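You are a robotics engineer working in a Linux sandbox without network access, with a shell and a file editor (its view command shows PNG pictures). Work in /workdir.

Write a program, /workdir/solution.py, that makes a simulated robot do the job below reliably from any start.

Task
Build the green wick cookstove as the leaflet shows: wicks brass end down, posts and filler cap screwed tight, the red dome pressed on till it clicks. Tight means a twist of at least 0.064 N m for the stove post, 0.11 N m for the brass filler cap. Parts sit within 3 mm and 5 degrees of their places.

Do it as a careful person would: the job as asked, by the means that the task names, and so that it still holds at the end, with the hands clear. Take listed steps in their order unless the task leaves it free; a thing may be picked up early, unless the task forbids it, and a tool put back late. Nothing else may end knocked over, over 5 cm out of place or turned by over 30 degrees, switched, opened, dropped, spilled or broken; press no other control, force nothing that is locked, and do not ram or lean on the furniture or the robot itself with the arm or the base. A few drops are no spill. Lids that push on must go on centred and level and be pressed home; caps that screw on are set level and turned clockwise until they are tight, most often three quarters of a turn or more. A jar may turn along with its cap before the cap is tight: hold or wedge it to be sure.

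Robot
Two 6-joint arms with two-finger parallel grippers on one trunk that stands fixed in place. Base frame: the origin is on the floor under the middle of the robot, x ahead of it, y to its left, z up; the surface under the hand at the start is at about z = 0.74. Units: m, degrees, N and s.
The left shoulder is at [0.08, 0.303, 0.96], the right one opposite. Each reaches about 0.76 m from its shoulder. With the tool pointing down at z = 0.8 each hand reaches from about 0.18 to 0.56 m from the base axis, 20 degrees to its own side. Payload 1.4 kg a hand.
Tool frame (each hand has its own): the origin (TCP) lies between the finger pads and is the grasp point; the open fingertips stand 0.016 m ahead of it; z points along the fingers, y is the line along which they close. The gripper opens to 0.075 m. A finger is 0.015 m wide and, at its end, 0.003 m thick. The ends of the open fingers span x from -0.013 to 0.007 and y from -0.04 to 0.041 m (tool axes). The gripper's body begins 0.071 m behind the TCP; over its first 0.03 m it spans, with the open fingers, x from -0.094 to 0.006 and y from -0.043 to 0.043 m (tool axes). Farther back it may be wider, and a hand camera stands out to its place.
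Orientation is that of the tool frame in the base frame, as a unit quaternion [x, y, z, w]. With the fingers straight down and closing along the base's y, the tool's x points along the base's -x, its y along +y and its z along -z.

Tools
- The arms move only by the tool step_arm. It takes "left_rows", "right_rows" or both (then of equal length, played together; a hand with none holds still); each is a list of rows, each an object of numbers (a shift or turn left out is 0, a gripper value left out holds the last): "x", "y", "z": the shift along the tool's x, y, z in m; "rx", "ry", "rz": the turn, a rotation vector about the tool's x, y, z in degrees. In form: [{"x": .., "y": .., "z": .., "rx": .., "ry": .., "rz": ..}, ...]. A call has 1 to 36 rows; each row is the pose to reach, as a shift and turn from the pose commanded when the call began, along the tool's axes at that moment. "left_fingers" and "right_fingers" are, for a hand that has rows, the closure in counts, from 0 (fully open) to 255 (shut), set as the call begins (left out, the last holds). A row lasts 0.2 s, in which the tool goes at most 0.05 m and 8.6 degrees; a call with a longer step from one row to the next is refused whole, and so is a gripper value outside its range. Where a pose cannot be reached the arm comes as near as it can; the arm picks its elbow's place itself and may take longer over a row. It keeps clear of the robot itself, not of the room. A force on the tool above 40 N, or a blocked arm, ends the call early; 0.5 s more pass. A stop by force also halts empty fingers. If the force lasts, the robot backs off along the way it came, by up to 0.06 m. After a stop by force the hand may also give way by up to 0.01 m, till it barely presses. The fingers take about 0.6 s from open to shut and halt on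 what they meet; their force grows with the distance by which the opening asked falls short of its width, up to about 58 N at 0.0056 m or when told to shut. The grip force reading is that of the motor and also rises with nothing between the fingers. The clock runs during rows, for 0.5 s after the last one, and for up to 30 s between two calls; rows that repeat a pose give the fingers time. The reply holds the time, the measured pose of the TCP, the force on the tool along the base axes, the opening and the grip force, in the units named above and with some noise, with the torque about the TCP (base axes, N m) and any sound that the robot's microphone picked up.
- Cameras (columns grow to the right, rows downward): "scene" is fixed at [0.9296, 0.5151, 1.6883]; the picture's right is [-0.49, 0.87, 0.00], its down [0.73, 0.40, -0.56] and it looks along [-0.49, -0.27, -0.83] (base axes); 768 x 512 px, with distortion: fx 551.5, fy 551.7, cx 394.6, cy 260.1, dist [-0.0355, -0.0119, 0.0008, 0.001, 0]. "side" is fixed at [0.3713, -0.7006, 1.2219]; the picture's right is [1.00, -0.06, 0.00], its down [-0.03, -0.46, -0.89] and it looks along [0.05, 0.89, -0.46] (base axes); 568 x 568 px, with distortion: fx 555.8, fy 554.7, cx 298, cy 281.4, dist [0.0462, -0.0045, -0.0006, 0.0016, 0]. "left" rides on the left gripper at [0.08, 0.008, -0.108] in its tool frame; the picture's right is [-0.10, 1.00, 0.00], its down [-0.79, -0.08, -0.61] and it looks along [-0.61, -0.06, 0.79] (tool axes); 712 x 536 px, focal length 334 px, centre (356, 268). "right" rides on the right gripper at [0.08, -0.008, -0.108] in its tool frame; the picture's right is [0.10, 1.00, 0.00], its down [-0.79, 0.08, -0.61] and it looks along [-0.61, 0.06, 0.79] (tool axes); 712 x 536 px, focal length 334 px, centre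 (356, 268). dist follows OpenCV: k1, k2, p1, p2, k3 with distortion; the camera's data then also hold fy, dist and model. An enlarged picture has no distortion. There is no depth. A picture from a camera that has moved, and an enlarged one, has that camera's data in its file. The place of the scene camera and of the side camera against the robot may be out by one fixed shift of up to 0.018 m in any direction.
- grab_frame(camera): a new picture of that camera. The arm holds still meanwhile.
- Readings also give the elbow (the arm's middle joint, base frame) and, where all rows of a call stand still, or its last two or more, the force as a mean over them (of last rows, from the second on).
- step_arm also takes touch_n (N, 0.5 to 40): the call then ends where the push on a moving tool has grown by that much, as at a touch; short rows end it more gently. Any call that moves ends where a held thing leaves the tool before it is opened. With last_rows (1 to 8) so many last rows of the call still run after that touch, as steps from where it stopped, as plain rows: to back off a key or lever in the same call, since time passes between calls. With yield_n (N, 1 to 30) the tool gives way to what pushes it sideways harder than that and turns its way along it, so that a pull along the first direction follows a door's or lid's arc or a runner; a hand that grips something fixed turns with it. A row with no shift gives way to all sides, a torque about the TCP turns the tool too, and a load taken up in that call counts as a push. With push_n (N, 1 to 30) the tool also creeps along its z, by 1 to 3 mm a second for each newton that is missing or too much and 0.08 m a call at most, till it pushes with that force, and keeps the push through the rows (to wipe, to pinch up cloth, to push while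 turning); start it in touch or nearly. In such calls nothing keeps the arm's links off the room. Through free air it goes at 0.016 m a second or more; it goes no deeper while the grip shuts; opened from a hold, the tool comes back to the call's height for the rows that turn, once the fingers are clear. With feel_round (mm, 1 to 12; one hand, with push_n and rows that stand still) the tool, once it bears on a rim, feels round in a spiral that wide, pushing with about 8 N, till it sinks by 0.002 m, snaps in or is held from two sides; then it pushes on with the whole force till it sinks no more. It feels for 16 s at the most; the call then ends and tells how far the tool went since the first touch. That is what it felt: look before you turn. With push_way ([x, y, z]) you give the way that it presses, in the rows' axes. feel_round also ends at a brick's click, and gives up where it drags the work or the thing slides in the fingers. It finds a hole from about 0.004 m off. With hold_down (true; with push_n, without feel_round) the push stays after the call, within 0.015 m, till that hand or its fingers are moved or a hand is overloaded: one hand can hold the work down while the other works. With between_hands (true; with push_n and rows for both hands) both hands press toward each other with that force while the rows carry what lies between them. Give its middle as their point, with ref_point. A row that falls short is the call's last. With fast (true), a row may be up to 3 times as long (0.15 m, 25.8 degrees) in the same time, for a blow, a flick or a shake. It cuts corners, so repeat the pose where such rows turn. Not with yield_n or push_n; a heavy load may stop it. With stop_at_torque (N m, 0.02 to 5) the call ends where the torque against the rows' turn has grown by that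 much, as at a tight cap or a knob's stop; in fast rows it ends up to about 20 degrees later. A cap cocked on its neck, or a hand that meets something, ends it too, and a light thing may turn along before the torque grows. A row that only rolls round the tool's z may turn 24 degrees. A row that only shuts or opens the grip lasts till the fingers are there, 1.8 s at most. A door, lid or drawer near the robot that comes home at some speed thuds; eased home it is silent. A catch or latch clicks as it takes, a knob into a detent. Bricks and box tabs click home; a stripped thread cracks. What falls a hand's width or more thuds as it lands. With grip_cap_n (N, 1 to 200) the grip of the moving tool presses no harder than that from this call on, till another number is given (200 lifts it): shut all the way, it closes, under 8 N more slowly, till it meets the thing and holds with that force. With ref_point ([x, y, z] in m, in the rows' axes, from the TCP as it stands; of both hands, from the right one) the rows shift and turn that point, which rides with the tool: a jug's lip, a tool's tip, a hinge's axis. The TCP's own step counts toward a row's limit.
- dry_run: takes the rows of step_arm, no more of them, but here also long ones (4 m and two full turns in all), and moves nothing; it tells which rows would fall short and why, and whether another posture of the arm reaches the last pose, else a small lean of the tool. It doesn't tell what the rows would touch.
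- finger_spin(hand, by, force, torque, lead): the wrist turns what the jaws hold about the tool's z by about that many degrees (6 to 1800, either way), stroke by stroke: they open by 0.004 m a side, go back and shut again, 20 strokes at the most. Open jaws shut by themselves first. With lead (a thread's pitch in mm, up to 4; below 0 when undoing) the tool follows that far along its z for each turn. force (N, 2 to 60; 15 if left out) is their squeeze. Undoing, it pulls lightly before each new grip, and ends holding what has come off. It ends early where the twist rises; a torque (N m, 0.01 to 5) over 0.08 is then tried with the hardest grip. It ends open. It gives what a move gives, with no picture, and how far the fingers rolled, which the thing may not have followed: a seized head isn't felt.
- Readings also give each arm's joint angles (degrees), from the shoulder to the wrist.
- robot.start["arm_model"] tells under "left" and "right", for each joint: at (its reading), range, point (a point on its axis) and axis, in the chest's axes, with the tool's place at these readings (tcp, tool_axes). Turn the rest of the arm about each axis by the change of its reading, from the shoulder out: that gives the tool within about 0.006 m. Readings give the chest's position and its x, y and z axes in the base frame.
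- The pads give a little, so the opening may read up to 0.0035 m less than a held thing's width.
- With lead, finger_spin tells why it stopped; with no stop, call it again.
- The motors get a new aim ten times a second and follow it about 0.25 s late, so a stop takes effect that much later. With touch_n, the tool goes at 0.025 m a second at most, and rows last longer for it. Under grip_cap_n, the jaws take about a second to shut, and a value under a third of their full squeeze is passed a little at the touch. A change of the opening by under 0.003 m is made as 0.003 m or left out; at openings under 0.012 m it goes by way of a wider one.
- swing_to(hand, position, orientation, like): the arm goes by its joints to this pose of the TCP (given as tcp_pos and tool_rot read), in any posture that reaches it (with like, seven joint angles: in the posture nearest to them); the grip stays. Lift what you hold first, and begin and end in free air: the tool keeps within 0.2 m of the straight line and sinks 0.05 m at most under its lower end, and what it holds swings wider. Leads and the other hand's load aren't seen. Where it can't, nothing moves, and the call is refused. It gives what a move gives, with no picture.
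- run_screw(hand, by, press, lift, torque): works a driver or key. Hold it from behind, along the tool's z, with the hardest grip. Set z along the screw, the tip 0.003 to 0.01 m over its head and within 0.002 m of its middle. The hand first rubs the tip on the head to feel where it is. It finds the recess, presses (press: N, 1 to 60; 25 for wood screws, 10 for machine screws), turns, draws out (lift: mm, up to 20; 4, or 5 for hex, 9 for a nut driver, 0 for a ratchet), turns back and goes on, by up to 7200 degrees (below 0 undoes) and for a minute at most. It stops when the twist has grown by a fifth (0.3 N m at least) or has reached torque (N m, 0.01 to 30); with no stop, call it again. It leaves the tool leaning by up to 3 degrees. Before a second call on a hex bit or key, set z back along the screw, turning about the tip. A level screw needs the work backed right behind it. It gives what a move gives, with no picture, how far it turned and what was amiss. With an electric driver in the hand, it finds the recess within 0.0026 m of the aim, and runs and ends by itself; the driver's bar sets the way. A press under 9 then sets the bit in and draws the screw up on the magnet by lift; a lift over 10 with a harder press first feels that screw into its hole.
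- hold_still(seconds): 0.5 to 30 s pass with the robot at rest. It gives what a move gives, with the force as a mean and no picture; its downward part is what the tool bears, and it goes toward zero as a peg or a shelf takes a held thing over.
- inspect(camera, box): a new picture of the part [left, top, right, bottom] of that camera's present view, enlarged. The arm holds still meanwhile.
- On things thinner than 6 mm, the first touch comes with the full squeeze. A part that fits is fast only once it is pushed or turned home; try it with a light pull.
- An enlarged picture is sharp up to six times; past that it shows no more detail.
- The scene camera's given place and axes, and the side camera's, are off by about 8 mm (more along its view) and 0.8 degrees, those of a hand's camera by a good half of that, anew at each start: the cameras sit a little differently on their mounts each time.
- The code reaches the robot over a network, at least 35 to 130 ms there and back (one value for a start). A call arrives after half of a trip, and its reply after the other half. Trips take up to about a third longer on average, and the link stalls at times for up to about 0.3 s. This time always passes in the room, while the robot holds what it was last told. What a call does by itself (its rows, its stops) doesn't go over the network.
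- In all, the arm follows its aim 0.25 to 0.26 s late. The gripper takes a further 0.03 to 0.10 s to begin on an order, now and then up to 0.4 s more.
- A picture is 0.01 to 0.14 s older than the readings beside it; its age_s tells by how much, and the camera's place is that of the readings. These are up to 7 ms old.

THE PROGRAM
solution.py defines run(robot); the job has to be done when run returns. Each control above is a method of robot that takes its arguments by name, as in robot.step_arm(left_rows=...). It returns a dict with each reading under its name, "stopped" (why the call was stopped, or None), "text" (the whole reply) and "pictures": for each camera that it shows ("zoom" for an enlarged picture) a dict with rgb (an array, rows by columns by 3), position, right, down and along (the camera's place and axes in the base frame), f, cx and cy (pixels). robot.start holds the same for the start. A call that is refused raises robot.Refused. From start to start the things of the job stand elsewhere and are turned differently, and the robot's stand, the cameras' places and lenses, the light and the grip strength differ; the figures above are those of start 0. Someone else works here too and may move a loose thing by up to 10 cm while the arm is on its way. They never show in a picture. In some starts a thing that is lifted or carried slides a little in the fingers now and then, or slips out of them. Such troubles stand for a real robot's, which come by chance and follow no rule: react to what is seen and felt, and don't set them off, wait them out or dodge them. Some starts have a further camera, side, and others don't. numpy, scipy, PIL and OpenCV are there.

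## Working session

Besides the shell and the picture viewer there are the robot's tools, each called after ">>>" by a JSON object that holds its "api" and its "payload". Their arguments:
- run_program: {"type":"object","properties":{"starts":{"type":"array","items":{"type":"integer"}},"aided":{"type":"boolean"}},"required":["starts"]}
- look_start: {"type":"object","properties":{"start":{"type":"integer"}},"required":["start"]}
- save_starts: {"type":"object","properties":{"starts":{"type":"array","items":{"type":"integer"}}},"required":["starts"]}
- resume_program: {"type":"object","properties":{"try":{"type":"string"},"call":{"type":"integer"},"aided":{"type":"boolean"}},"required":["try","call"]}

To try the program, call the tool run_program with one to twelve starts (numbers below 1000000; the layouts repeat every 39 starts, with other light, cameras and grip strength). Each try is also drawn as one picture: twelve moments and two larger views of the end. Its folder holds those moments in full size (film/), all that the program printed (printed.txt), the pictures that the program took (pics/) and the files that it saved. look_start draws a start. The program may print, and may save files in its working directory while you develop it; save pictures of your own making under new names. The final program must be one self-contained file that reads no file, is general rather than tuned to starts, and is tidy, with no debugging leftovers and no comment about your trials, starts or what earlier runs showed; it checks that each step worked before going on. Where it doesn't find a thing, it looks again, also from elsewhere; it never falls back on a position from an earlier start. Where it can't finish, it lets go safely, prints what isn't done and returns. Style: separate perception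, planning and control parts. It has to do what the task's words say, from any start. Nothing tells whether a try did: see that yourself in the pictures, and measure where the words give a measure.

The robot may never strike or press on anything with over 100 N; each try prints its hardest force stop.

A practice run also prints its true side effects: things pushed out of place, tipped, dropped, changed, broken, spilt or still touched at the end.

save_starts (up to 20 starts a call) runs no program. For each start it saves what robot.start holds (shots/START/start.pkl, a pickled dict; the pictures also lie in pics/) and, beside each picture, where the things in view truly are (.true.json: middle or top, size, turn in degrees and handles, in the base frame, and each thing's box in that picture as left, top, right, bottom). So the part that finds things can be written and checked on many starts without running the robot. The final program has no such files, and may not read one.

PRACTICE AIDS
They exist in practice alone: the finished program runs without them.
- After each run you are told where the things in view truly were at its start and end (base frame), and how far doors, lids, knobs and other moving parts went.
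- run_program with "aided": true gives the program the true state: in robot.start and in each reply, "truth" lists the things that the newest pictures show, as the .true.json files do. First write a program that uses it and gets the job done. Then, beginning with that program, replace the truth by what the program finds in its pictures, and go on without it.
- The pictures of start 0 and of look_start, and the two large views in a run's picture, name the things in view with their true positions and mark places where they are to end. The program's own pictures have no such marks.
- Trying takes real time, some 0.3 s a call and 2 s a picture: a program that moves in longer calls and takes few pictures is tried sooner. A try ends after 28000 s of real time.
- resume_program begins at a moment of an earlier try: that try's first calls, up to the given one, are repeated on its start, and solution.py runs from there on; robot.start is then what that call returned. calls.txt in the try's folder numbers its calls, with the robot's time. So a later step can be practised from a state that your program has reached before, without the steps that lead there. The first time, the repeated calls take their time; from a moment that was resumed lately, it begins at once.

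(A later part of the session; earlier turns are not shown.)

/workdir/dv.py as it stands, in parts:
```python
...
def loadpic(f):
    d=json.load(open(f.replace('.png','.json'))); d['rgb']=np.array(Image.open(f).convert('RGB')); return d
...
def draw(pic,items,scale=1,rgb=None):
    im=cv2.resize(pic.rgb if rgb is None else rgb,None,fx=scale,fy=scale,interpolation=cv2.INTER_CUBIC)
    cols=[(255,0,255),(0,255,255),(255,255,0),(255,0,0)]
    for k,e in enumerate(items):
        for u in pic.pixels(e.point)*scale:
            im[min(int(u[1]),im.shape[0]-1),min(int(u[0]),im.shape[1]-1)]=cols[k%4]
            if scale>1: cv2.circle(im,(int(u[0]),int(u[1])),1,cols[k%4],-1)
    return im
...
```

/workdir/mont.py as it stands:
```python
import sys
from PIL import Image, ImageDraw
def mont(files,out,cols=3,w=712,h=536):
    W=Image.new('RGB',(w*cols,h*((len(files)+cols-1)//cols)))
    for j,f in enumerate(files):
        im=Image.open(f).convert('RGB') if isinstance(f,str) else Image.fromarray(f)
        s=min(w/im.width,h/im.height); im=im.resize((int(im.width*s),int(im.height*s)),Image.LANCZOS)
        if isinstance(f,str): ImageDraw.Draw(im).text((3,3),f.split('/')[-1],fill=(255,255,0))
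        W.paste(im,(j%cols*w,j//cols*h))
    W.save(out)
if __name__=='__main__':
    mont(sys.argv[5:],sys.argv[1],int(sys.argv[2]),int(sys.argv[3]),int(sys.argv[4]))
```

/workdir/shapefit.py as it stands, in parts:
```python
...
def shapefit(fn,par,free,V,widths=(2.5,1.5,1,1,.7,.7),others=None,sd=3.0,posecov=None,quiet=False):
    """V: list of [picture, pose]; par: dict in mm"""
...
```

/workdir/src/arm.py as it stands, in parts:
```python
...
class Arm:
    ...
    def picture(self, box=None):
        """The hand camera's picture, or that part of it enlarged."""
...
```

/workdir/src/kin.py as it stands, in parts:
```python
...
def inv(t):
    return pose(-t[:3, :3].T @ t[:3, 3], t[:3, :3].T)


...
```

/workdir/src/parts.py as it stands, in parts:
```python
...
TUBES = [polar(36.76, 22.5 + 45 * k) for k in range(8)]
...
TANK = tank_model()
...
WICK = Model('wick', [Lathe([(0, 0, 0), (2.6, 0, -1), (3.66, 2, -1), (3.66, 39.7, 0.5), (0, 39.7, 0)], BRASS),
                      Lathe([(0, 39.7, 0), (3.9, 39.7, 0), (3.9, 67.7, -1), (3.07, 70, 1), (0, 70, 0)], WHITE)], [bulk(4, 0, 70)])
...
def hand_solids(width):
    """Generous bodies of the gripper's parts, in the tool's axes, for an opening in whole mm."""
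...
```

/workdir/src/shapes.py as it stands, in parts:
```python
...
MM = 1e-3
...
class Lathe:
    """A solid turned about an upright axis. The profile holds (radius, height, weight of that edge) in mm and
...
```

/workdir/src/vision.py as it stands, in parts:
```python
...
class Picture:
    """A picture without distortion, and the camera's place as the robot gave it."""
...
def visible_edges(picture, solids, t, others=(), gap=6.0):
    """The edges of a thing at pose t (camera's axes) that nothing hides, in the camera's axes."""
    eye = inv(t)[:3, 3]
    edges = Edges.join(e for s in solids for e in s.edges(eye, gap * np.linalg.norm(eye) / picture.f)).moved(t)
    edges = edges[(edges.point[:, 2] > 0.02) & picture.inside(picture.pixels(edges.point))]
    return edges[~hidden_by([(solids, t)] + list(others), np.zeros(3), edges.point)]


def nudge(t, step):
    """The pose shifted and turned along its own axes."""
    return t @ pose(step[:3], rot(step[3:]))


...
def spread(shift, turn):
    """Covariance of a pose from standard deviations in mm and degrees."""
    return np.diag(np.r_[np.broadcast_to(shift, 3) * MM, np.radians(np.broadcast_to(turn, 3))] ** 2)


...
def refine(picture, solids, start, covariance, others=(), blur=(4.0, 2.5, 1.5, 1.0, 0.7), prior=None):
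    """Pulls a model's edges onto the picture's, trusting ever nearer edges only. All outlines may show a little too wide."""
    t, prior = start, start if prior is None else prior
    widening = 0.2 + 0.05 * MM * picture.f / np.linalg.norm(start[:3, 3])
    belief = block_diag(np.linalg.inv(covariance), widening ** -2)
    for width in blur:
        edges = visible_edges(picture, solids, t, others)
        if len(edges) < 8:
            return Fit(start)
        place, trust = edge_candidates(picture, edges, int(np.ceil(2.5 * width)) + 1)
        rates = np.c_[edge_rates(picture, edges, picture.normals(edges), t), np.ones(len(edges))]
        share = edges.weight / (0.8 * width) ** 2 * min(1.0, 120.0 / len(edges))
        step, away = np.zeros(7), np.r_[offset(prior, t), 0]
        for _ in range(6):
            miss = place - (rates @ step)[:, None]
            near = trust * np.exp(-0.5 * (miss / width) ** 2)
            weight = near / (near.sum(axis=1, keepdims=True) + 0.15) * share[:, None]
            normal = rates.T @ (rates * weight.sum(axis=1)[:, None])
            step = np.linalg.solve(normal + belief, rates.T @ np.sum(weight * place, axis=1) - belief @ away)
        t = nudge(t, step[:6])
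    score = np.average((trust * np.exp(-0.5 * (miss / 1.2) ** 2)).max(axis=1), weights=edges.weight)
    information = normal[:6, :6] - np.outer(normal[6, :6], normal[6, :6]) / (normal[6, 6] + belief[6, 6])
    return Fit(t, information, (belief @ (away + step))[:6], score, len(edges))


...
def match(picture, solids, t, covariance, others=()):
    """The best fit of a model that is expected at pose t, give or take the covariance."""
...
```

```bash
cd /workdir; cat runs/017_start0/dev.txt | grep -v "obs tank" | cut -c1-150; python mont.py v/a.png 6 320 241 $(ls runs/017_start0/pics/*.png | tail -24)
```

```text
[545 1] plan flame spreader left 0.2 [(20, -20), (20, -19)]
[548 2] obs flame spreader f1260 score 0.57 n371 [ 0.53 -0.74 -1.24 -0.64 -0.62  0.02]
[550 2] obs flame spreader f1278 score 0.49 n386 [ 0.97 -0.86 -0.48 -0.23 -0.18 -0.02]
[556 2] at grip w28.0 F [ 1.1 -0.1 -0.8] T [0.   0.   0.03] [ 0.06  0.47 -0.89  0.31  0.23 -0.08]  
[557 2] gripped w12.8 F [0.  0.6 0. ] T [-0.01  0.    0.  ] [-0.45 -0.22 -0.28  0.09  0.11 -0.03]  
[559 2] obs flame spreader f1264 score 0.42 n288 [ 1.23 -1.16 -0.4  -0.36 -0.64 -0.01]
[559 2] held [ 0.51  0.18  0.28 -0.32 -0.19  0.03]
[562 2] obs inner sleeve f552 score 0.57 n133 [ 1.46 -0.2  -1.08  0.06 -0.34 -0.05]
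[562 2] obs flame spreader f552 score 0.67 n179 [ 0.6  -1.49 -0.19 -0.21 -0.43 -0.08]
[563 3] obs inner sleeve f861 score 0.66 n162 [-0.74  2.95 -4.19 -0.66 -0.39 -0.12]
[563 3] obs flame spreader f861 score 0.71 n130 [ 2.12  1.54 -2.42  0.52  0.98 -0.04]
[563 3] doubt [0.12 0.09 0.11 0.08 0.08 3.  ]
[571 3] obs inner sleeve f1271 score 0.53 n229 [-0.27  0.54  1.34  0.49  0.09  0.14]
[571 3] obs flame spreader f1271 score 0.55 n287 [ 0.28  0.38  1.05 -0.35 -0.68  0.16]
[572 3] obs inner sleeve f1662 score 0.68 n214 [-0.18  0.14 -0.94 -0.37 -0.22 -0.08]
[572 3] obs flame spreader f1662 score 0.56 n233 [ 0.33  0.65  0.73  0.4   0.81 -0.06]
[572 3] doubt [0.09 0.07 0.09 0.05 0.05 3.01]
start miss [-0.01 -0.48 11.41 -0.14 -0.05] F [ 2.7 -1.   0.2] T [0.01 0.   0.  ] lead [ 0.02  0.04 -0.65  0.21 -0.02 -0.02] w12.8  
-1 miss [-1.6   1.11 -0.23  0.09  0.33] F [0.  0.7 0.2] T [-0.01  0.01  0.  ] lead [-0.07  0.08  0.12 -0.54  0.04 -0.04] w12.8  
-5 miss [-1.06  0.53 -1.3  -0.03  0.06] F [0.3 0.6 7.1] T [-0.1  -0.04  0.  ] lead [-0.03  0.28  0.38 -0.7   0.03 -0.08] w12.8  
[578 3] obs flame spreader f1140 score 0.49 n368 [-2.45  1.19  0.62 -0.49 -0.75 -0.1 ]
[579 4] obs flame spreader f1672 score 0.52 n318 [ 0.3   1.67 -0.66 -0.01 -0.12 -0.02]
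[579 4] seated flame spreader [ 0.18  1.58 -0.55 -0.01 -0.11 -0.  ]
CHECKPOINT flame spreader 579
[579 4] plan outer sleeve left 0.67 [(24, 30), (24, -29)]
[581 4] obs outer sleeve f736 score 0.67 n511 [-0.87 -3.45 -0.47  0.12  0.13 -0.03]
[583 4] obs outer sleeve f618 score 0.72 n449 [ 0.62 -0.21  0.41  0.08  0.02 -0.03]
[588 4] at grip w16.0 F [ 1.8  0.6 -0.2] T [-0.02  0.   -0.01] [-0.44 -0.18 -1.2   0.1   0.04 -0.14]  
[589 4] gripped w2.4 F [-1.7 -1.   0.1] T [-0.03  0.02 -0.01] [ 0.63  0.09 -0.01 -0.04 -0.04  0.32]  
[591 5] obs outer sleeve f561 score 0.73 n337 [ 2.24  1.44  0.6   0.85  0.6  -0.  ]
[591 5] held [ 1.78  1.48  0.69  0.97  0.68 -0.33]
[593 5] obs outer sleeve f527 score 0.59 n310 [-0.99  1.42  2.24  1.16  0.64  0.  ]
[594 5] obs outer sleeve f727 score 0.79 n201 [-4.12  6.2  -0.36  0.96  0.45  0.57]
[594 5] doubt [0.22 0.38 0.27 0.06 0.06 3.  ]
[604 5] obs outer sleeve f570 score 0.63 n343 [-0.49  0.84  1.15  0.73  0.29 -0.01]
[605 6] obs outer sleeve f1118 score 0.67 n352 [-2.62  3.83  0.07  0.63  0.06  0.37]
[605 6] doubt [0.21 0.33 0.25 0.05 0.05 3.01]
start miss [-0.16 -0.54 38.3   0.06 -0.03] F [ 1.6  3.7 -0.2] T [ 0.25 -0.1  -0.01] lead [-0.37 -0.02 -0.36 -0.87 -4.66  1.77] w2.4  
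30 miss [ 1.26  6.03 29.89  0.76  0.62] F [2.2 1.1 1.8] T [ 0.03 -0.05 -0.01] lead [-0.22  0.17 -0.44  0.12 -1.04  0.2 ] w2.4  
4 miss [0.71 7.47 6.31 0.86 1.02] F [0.1 1.5 4.1] T [ 0.1   0.06 -0.02] lead [-0.18  0.13  0.19 -0.76 -1.18  0.49] w2.4  
-1 miss [3.52 6.27 5.36 1.28 0.33] F [ 0.5  0.8 10.8] T [ 0.23  0.17 -0.04] lead [-0.21  0.54  0.28 -0.45 -1.16  0.51] w2.4  
[620 6] obs outer sleeve f651 score 0.54 n352 [ 4.31 14.12  2.94 -2.5  -4.57  0.34]
[621 6] obs outer sleeve f1126 score 0.27 n337 [ 4.29  3.61  2.96  1.04  0.01 -0.06]
[621 6] seated outer sleeve [ 0.9   7.08 -0.09 -3.38 -3.76 -0.11]
CHECKPOINT outer sleeve 621
[621 6] plan post right 0.52 [(28, 25), (28, 41)]
[623 7] obs post block f1121 score 0.68 n110 [ 1.69  1.79 -4.02  0.59  0.68  0.19]
[623 7] obs post f1121 score 0.81 n194 [-1.95  3.56 -3.62 -0.19 -0.18 -0.03]
[625 7] obs post f736 score 0.82 n155 [ 0.78  0.35  0.22 -0.12 -0.03  0.1 ]
[629 7] at grip w28.0 F [ 1.5  1.2 -0.1] T [ 0.01  0.   -0.04] [-0.14 -0.62 -0.86  0.1   0.04  0.1 ]  
[630 7] gripped w12.4 F [ 0.7  0.  -0.6] T [ 0.    0.03 -0.01] [ 0.77  0.17  0.11  0.21 -0.23  0.2 ]  
[632 7] obs post f544 score 0.88 n136 [-1.88  3.14  0.47  0.67  0.62 -0.03]
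[632 7] held [-2.35  4.39  0.25  0.25  0.5  -0.24]
```

View /workdir/v/a.png

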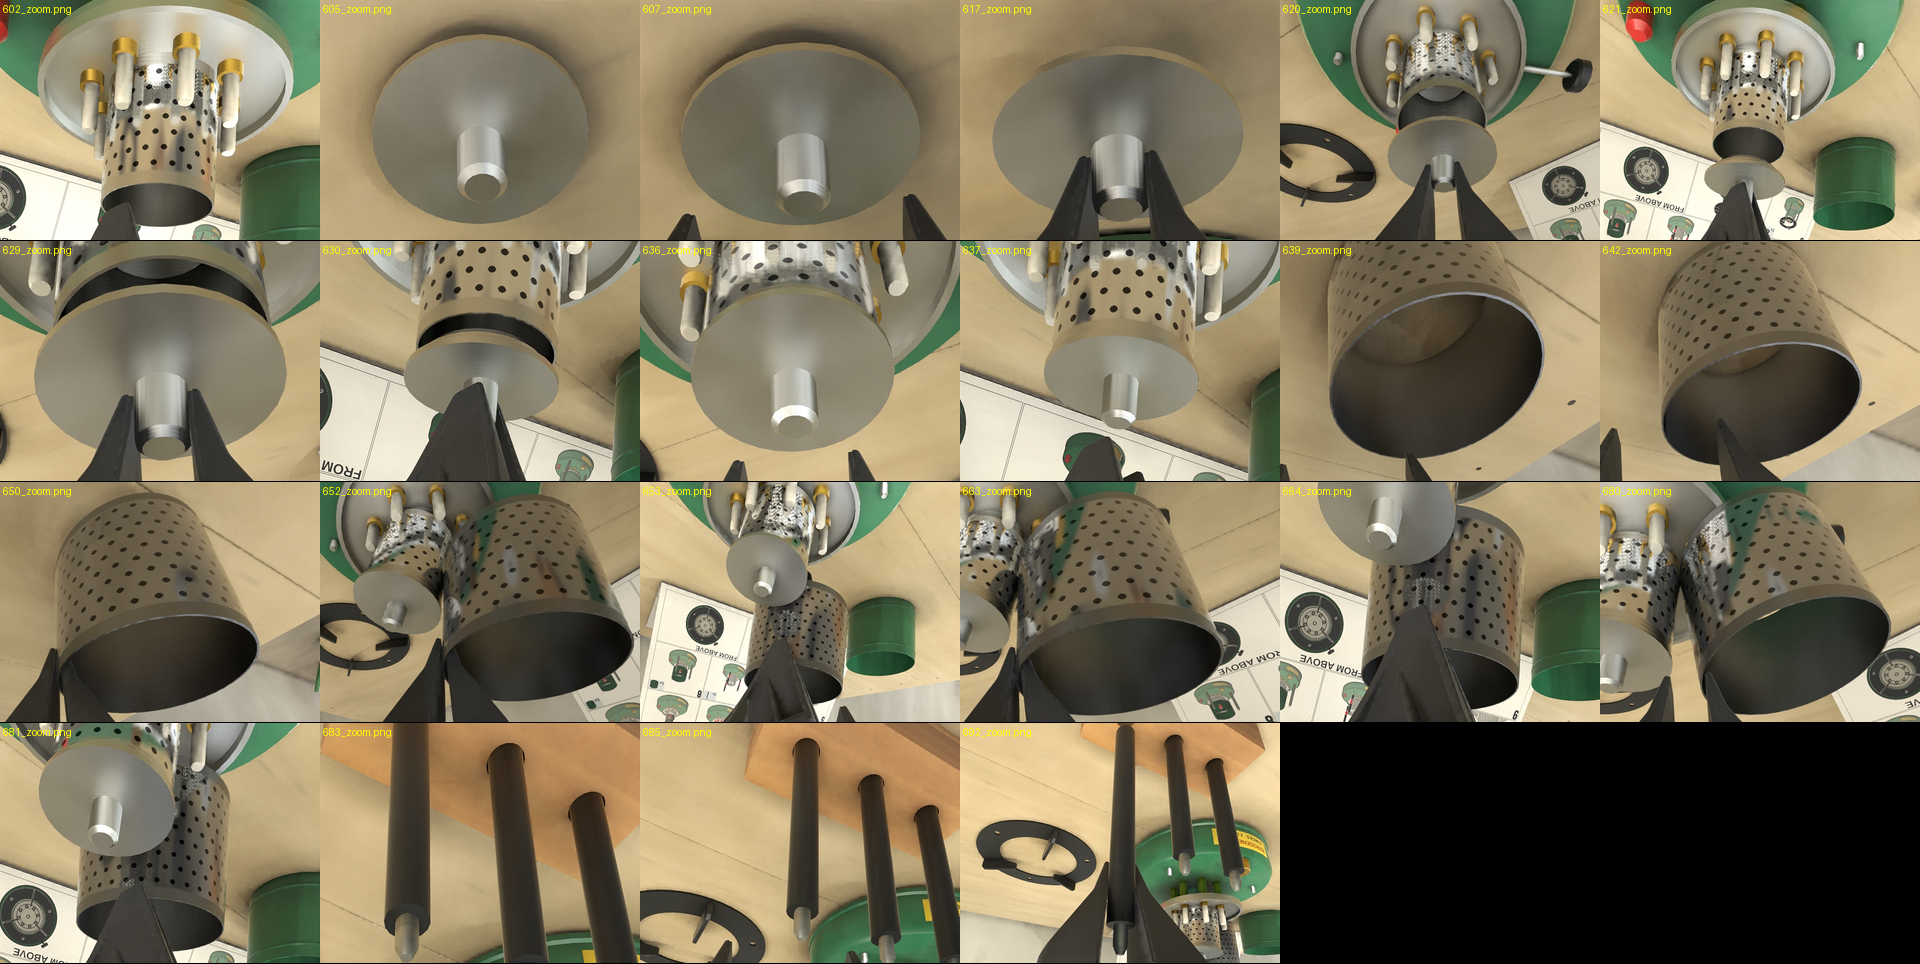

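```bash
cd /workdir; cat >> dv.py <<'EOF'
def observed(run,name=None):
    """observe notes of a run, each with its picture file"""
    log=pickle.load(open(run+'/log.pkl','rb')); files={}; out=[]
    for f in glob.glob(run+'/pics/*.json'):
        d=json.load(open(f)); files[(tuple(d['position']),tuple(d['along']),d['f'],d['cx'],d['age_s'])]=f.replace('.json','.png')
    for n,k,r,p in log:
        if p:
            d=list(p.values())[0]; f=files.get((tuple(d['position']),tuple(d['along']),d['f'],d['cx'],d['age_s']))
        if n=='note' and k=='observe' and name in(None,r['name']): out.append(dict(r,file=f))
    return out
EOF
cat > t21.py <<'EOF'
from shapefit import *
from parts import *
class P:
    def __init__(s,d): s.__dict__.update(d)
O=observed('runs/017_start0','flame spreader')
def sp(p):
    p=P(p); return [Lathe([(0,8,0),(p.r,8,1),(p.r,p.t,1),(p.k,p.t,.4),(p.k,p.h,.7),(p.k2,28,.7),(0,28,0)])]
par=dict(r=31,t=10.2,k=6.9,h=25.9,k2=4.9)
V=[[Picture(loadpic(o['file'])),o['fit'],[(hand_solids(13 if 2<=i<=6 else 30),s) for s in o['screens']]] for i,o in enumerate(O) if o['score']>0]
V=[v for v in V if v[0].f>1000]
par=shapefit(sp,par,list(par),V,widths=(6,4,3,2,1.5,1,.7,.7),posecov=spread(2,1))
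ims=[draw(v[0],[visible_edges(v[0],sp(par),v[1],v[2],gap=4)],2) for v in V]
print([round(refine(v[0],sp(par),v[1],spread(1,1),v[2]).score,2) for v in V])
O=observed('runs/015_start0')
for k in (-4,-2):
    a,b=O[k],O[k+1]; p=Picture(loadpic(a['file'])); print(a['name'],b['name'])
    ims.append(draw(p,[visible_edges(p,TANK.solids,a['fit'],[(WICK.solids,b['fit'])],gap=4),visible_edges(p,WICK.solids,b['fit'],[(TANK.solids,a['fit'])],gap=4)],2))
    print((inv(a['fit'])@b['fit'])[:3,3]*1e3,np.array(TUBES).round(1).tolist())
mont(ims[:3]+ims[-3:],'v/a.png',3,660,497)
EOF
python t21.py
```

```text
score 0.513 {'r': (31.92, 0.05), 't': (8.36, 0.03), 'k': (6.28, 0.02), 'h': (25.11, 0.04), 'k2': (4.99, 0.02)}
[np.float64(0.57), np.float64(0.57), np.float64(0.41), np.float64(0.6), np.float64(0.57), np.float64(0.58), np.float64(0.6)]
tank wick
[33.2263 13.0965 54.4031] [[34.0, 14.1], [14.1, 34.0], [-14.1, 34.0], [-34.0, 14.1], [-34.0, -14.1], [-14.1, -34.0], [14.1, -34.0], [34.0, -14.1]]
tank wick
[33.6189 13.7363 54.7194] [[34.0, 14.1], [14.1, 34.0], [-14.1, 34.0], [-34.0, 14.1], [-34.0, -14.1], [-14.1, -34.0], [14.1, -34.0], [34.0, -14.1]]
```

View /workdir/v/a.png

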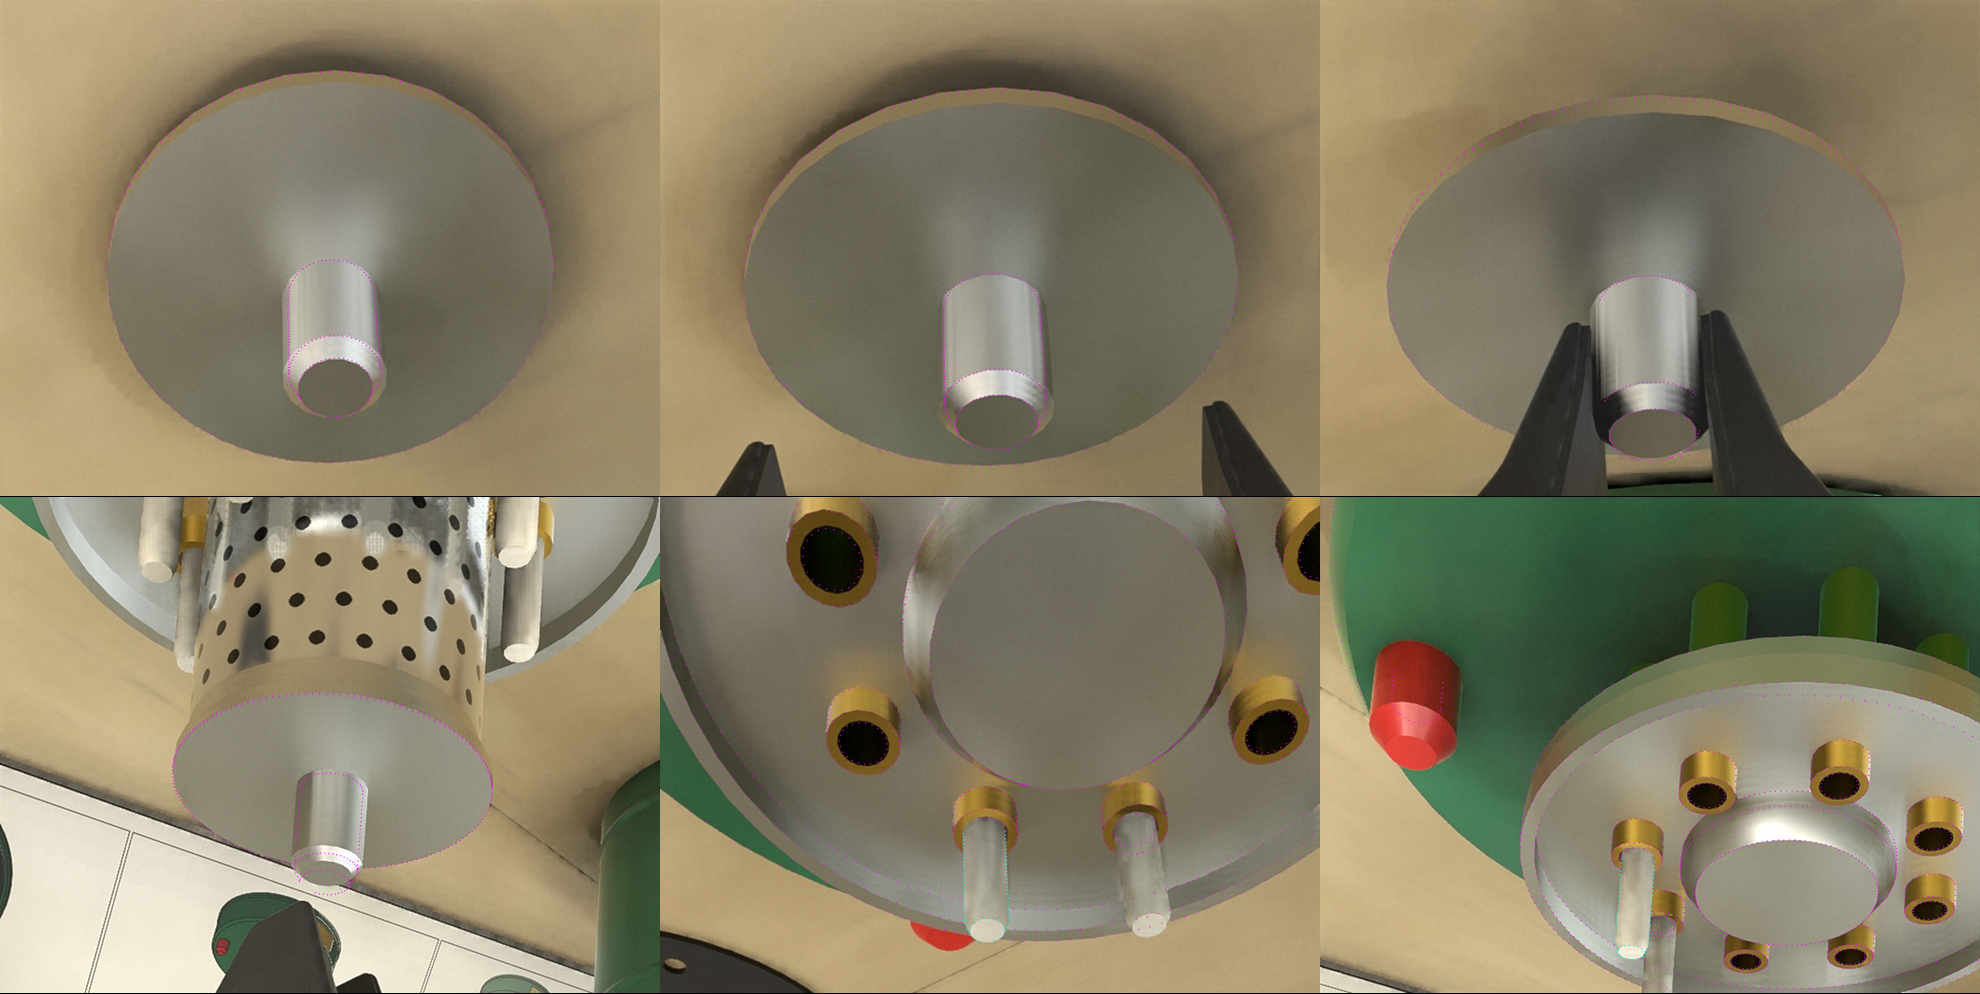

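```bash
cd /workdir; python - <<'EOF'
s=open('src/vision.py').read()
s=s.replace("""    widening = 0.2 + 0.05 * MM * picture.f / np.linalg.norm(start[:3, 3])
    belief = block_diag(np.linalg.inv(covariance), widening ** -2)
    for width in blur:
""","""    facet = 0.15 * MM * picture.f / np.linalg.norm(start[:3, 3])
    belief = block_diag(np.linalg.inv(covariance), (0.2 + facet / 3) ** -2)
    for width in np.hypot(blur, 0.6 * facet):
""")
s=s.replace("np.exp(-0.5 * (miss / 1.2) ** 2)","np.exp(-0.5 * miss ** 2 / (1.2 ** 2 + facet ** 2))")
open('src/vision.py','w').write(s)
s=open('t21.py').read()
s=s.replace("dict(r=31,t=10.2,k=6.9,h=25.9,k2=4.9)","dict(r=31,t=10.8,k=7,h=26,k2=5)").replace("par=shapefit(sp,par,list(par),V,widths=(6,4,3,2,1.5,1,.7,.7),posecov=spread(2,1))","""for v in V: v[1]=max((match(v[0],sp(par),nudge(v[1],np.r_[0,0,dz,0,0,0]),spread(1.5,1),v[2]) for dz in(-.002,0,.002)),key=lambda f:f.score).pose
par=shapefit(sp,par,['t','k','h','k2'],V,widths=(2,1.5,1,.7,.7),posecov=spread(2,1))""")
s=s[:s.index("O=observed('runs/015")]
open('t21.py','w').write(s)
EOF
python t21.py
```

```text
score 0.68 {'t': (10.52, 0.02), 'k': (6.96, 0.01), 'h': (26.01, 0.03), 'k2': (4.96, 0.01)}
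[np.float64(0.7), np.float64(0.65), np.float64(0.67), np.float64(0.82), np.float64(0.73), np.float64(0.68), np.float64(0.66)]
```

```bash
cd /workdir; ls; wc -l src/*.py; cat build.py
```

```text
__pycache__
bak
build.py
dev.txt
dv.py
fit1.py
lg.py
mont.py
pics
prof.py
runs
shapefit.py
shots
solution.py
src
start0
t1.py
t10.py
t11.py
t12.py
t13.py
t14.py
t15.py
t16.py
t17.py
t18.py
t19.py
t2.py
t20.py
t21.py
t3.py
t4.py
t5.py
t6.py
t7.py
t8.py
t9.py
v
    93 src/arm.py
   122 src/belief.py
    89 src/devrec.py
    36 src/exp0.py
    32 src/exp1.py
    10 src/exp10.py
    11 src/exp11.py
    59 src/exp2.py
    39 src/exp3.py
    31 src/exp3a.py
    20 src/exp4.py
    23 src/exp5.py
    31 src/exp6.py
    32 src/exp7.py
    32 src/exp8.py
    17 src/exp9.py
    25 src/exp_base.py
    94 src/eyes.py
   112 src/finding.py
    91 src/fitter.py
   124 src/kin.py
    92 src/old_survey.py
   106 src/parts.py
    90 src/planning.py
   156 src/room.py
   180 src/shapes.py
   183 src/vision.py
    98 src/work.py
  2028 total
import sys,re,os
CORE=[n for n in 'head kin shapes parts vision belief finding room planning arm eyes work fitter job'.split() if os.path.exists(f'src/{n}.py')]
def build(extra=(),core=CORE):
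    imports=[]; body=[]; head=''
    for n in list(core)+list(extra):
        s=open(f'src/{n}.py').read()
        if n=='head': head=s; continue
        keep=[]
        for l in s.split('\n'):
            if re.match(r'from \w+ import \*',l): continue
            if re.match(r'(import |from \S+ import )',l):
                if l not in imports: imports.append(l)
                continue
            keep.append(l)
        body.append('\n'.join(keep).strip('\n'))
    imports.sort(key=lambda l:(l.startswith('from'),l))
    return head+'\n'.join(imports)+'\n\n\n'+'\n\n\n'.join(body)+'\n'
if __name__=='__main__':
    open('solution.py','w').write(build(sys.argv[1:])); os.system('python -m py_compile solution.py && wc -l solution.py')
```

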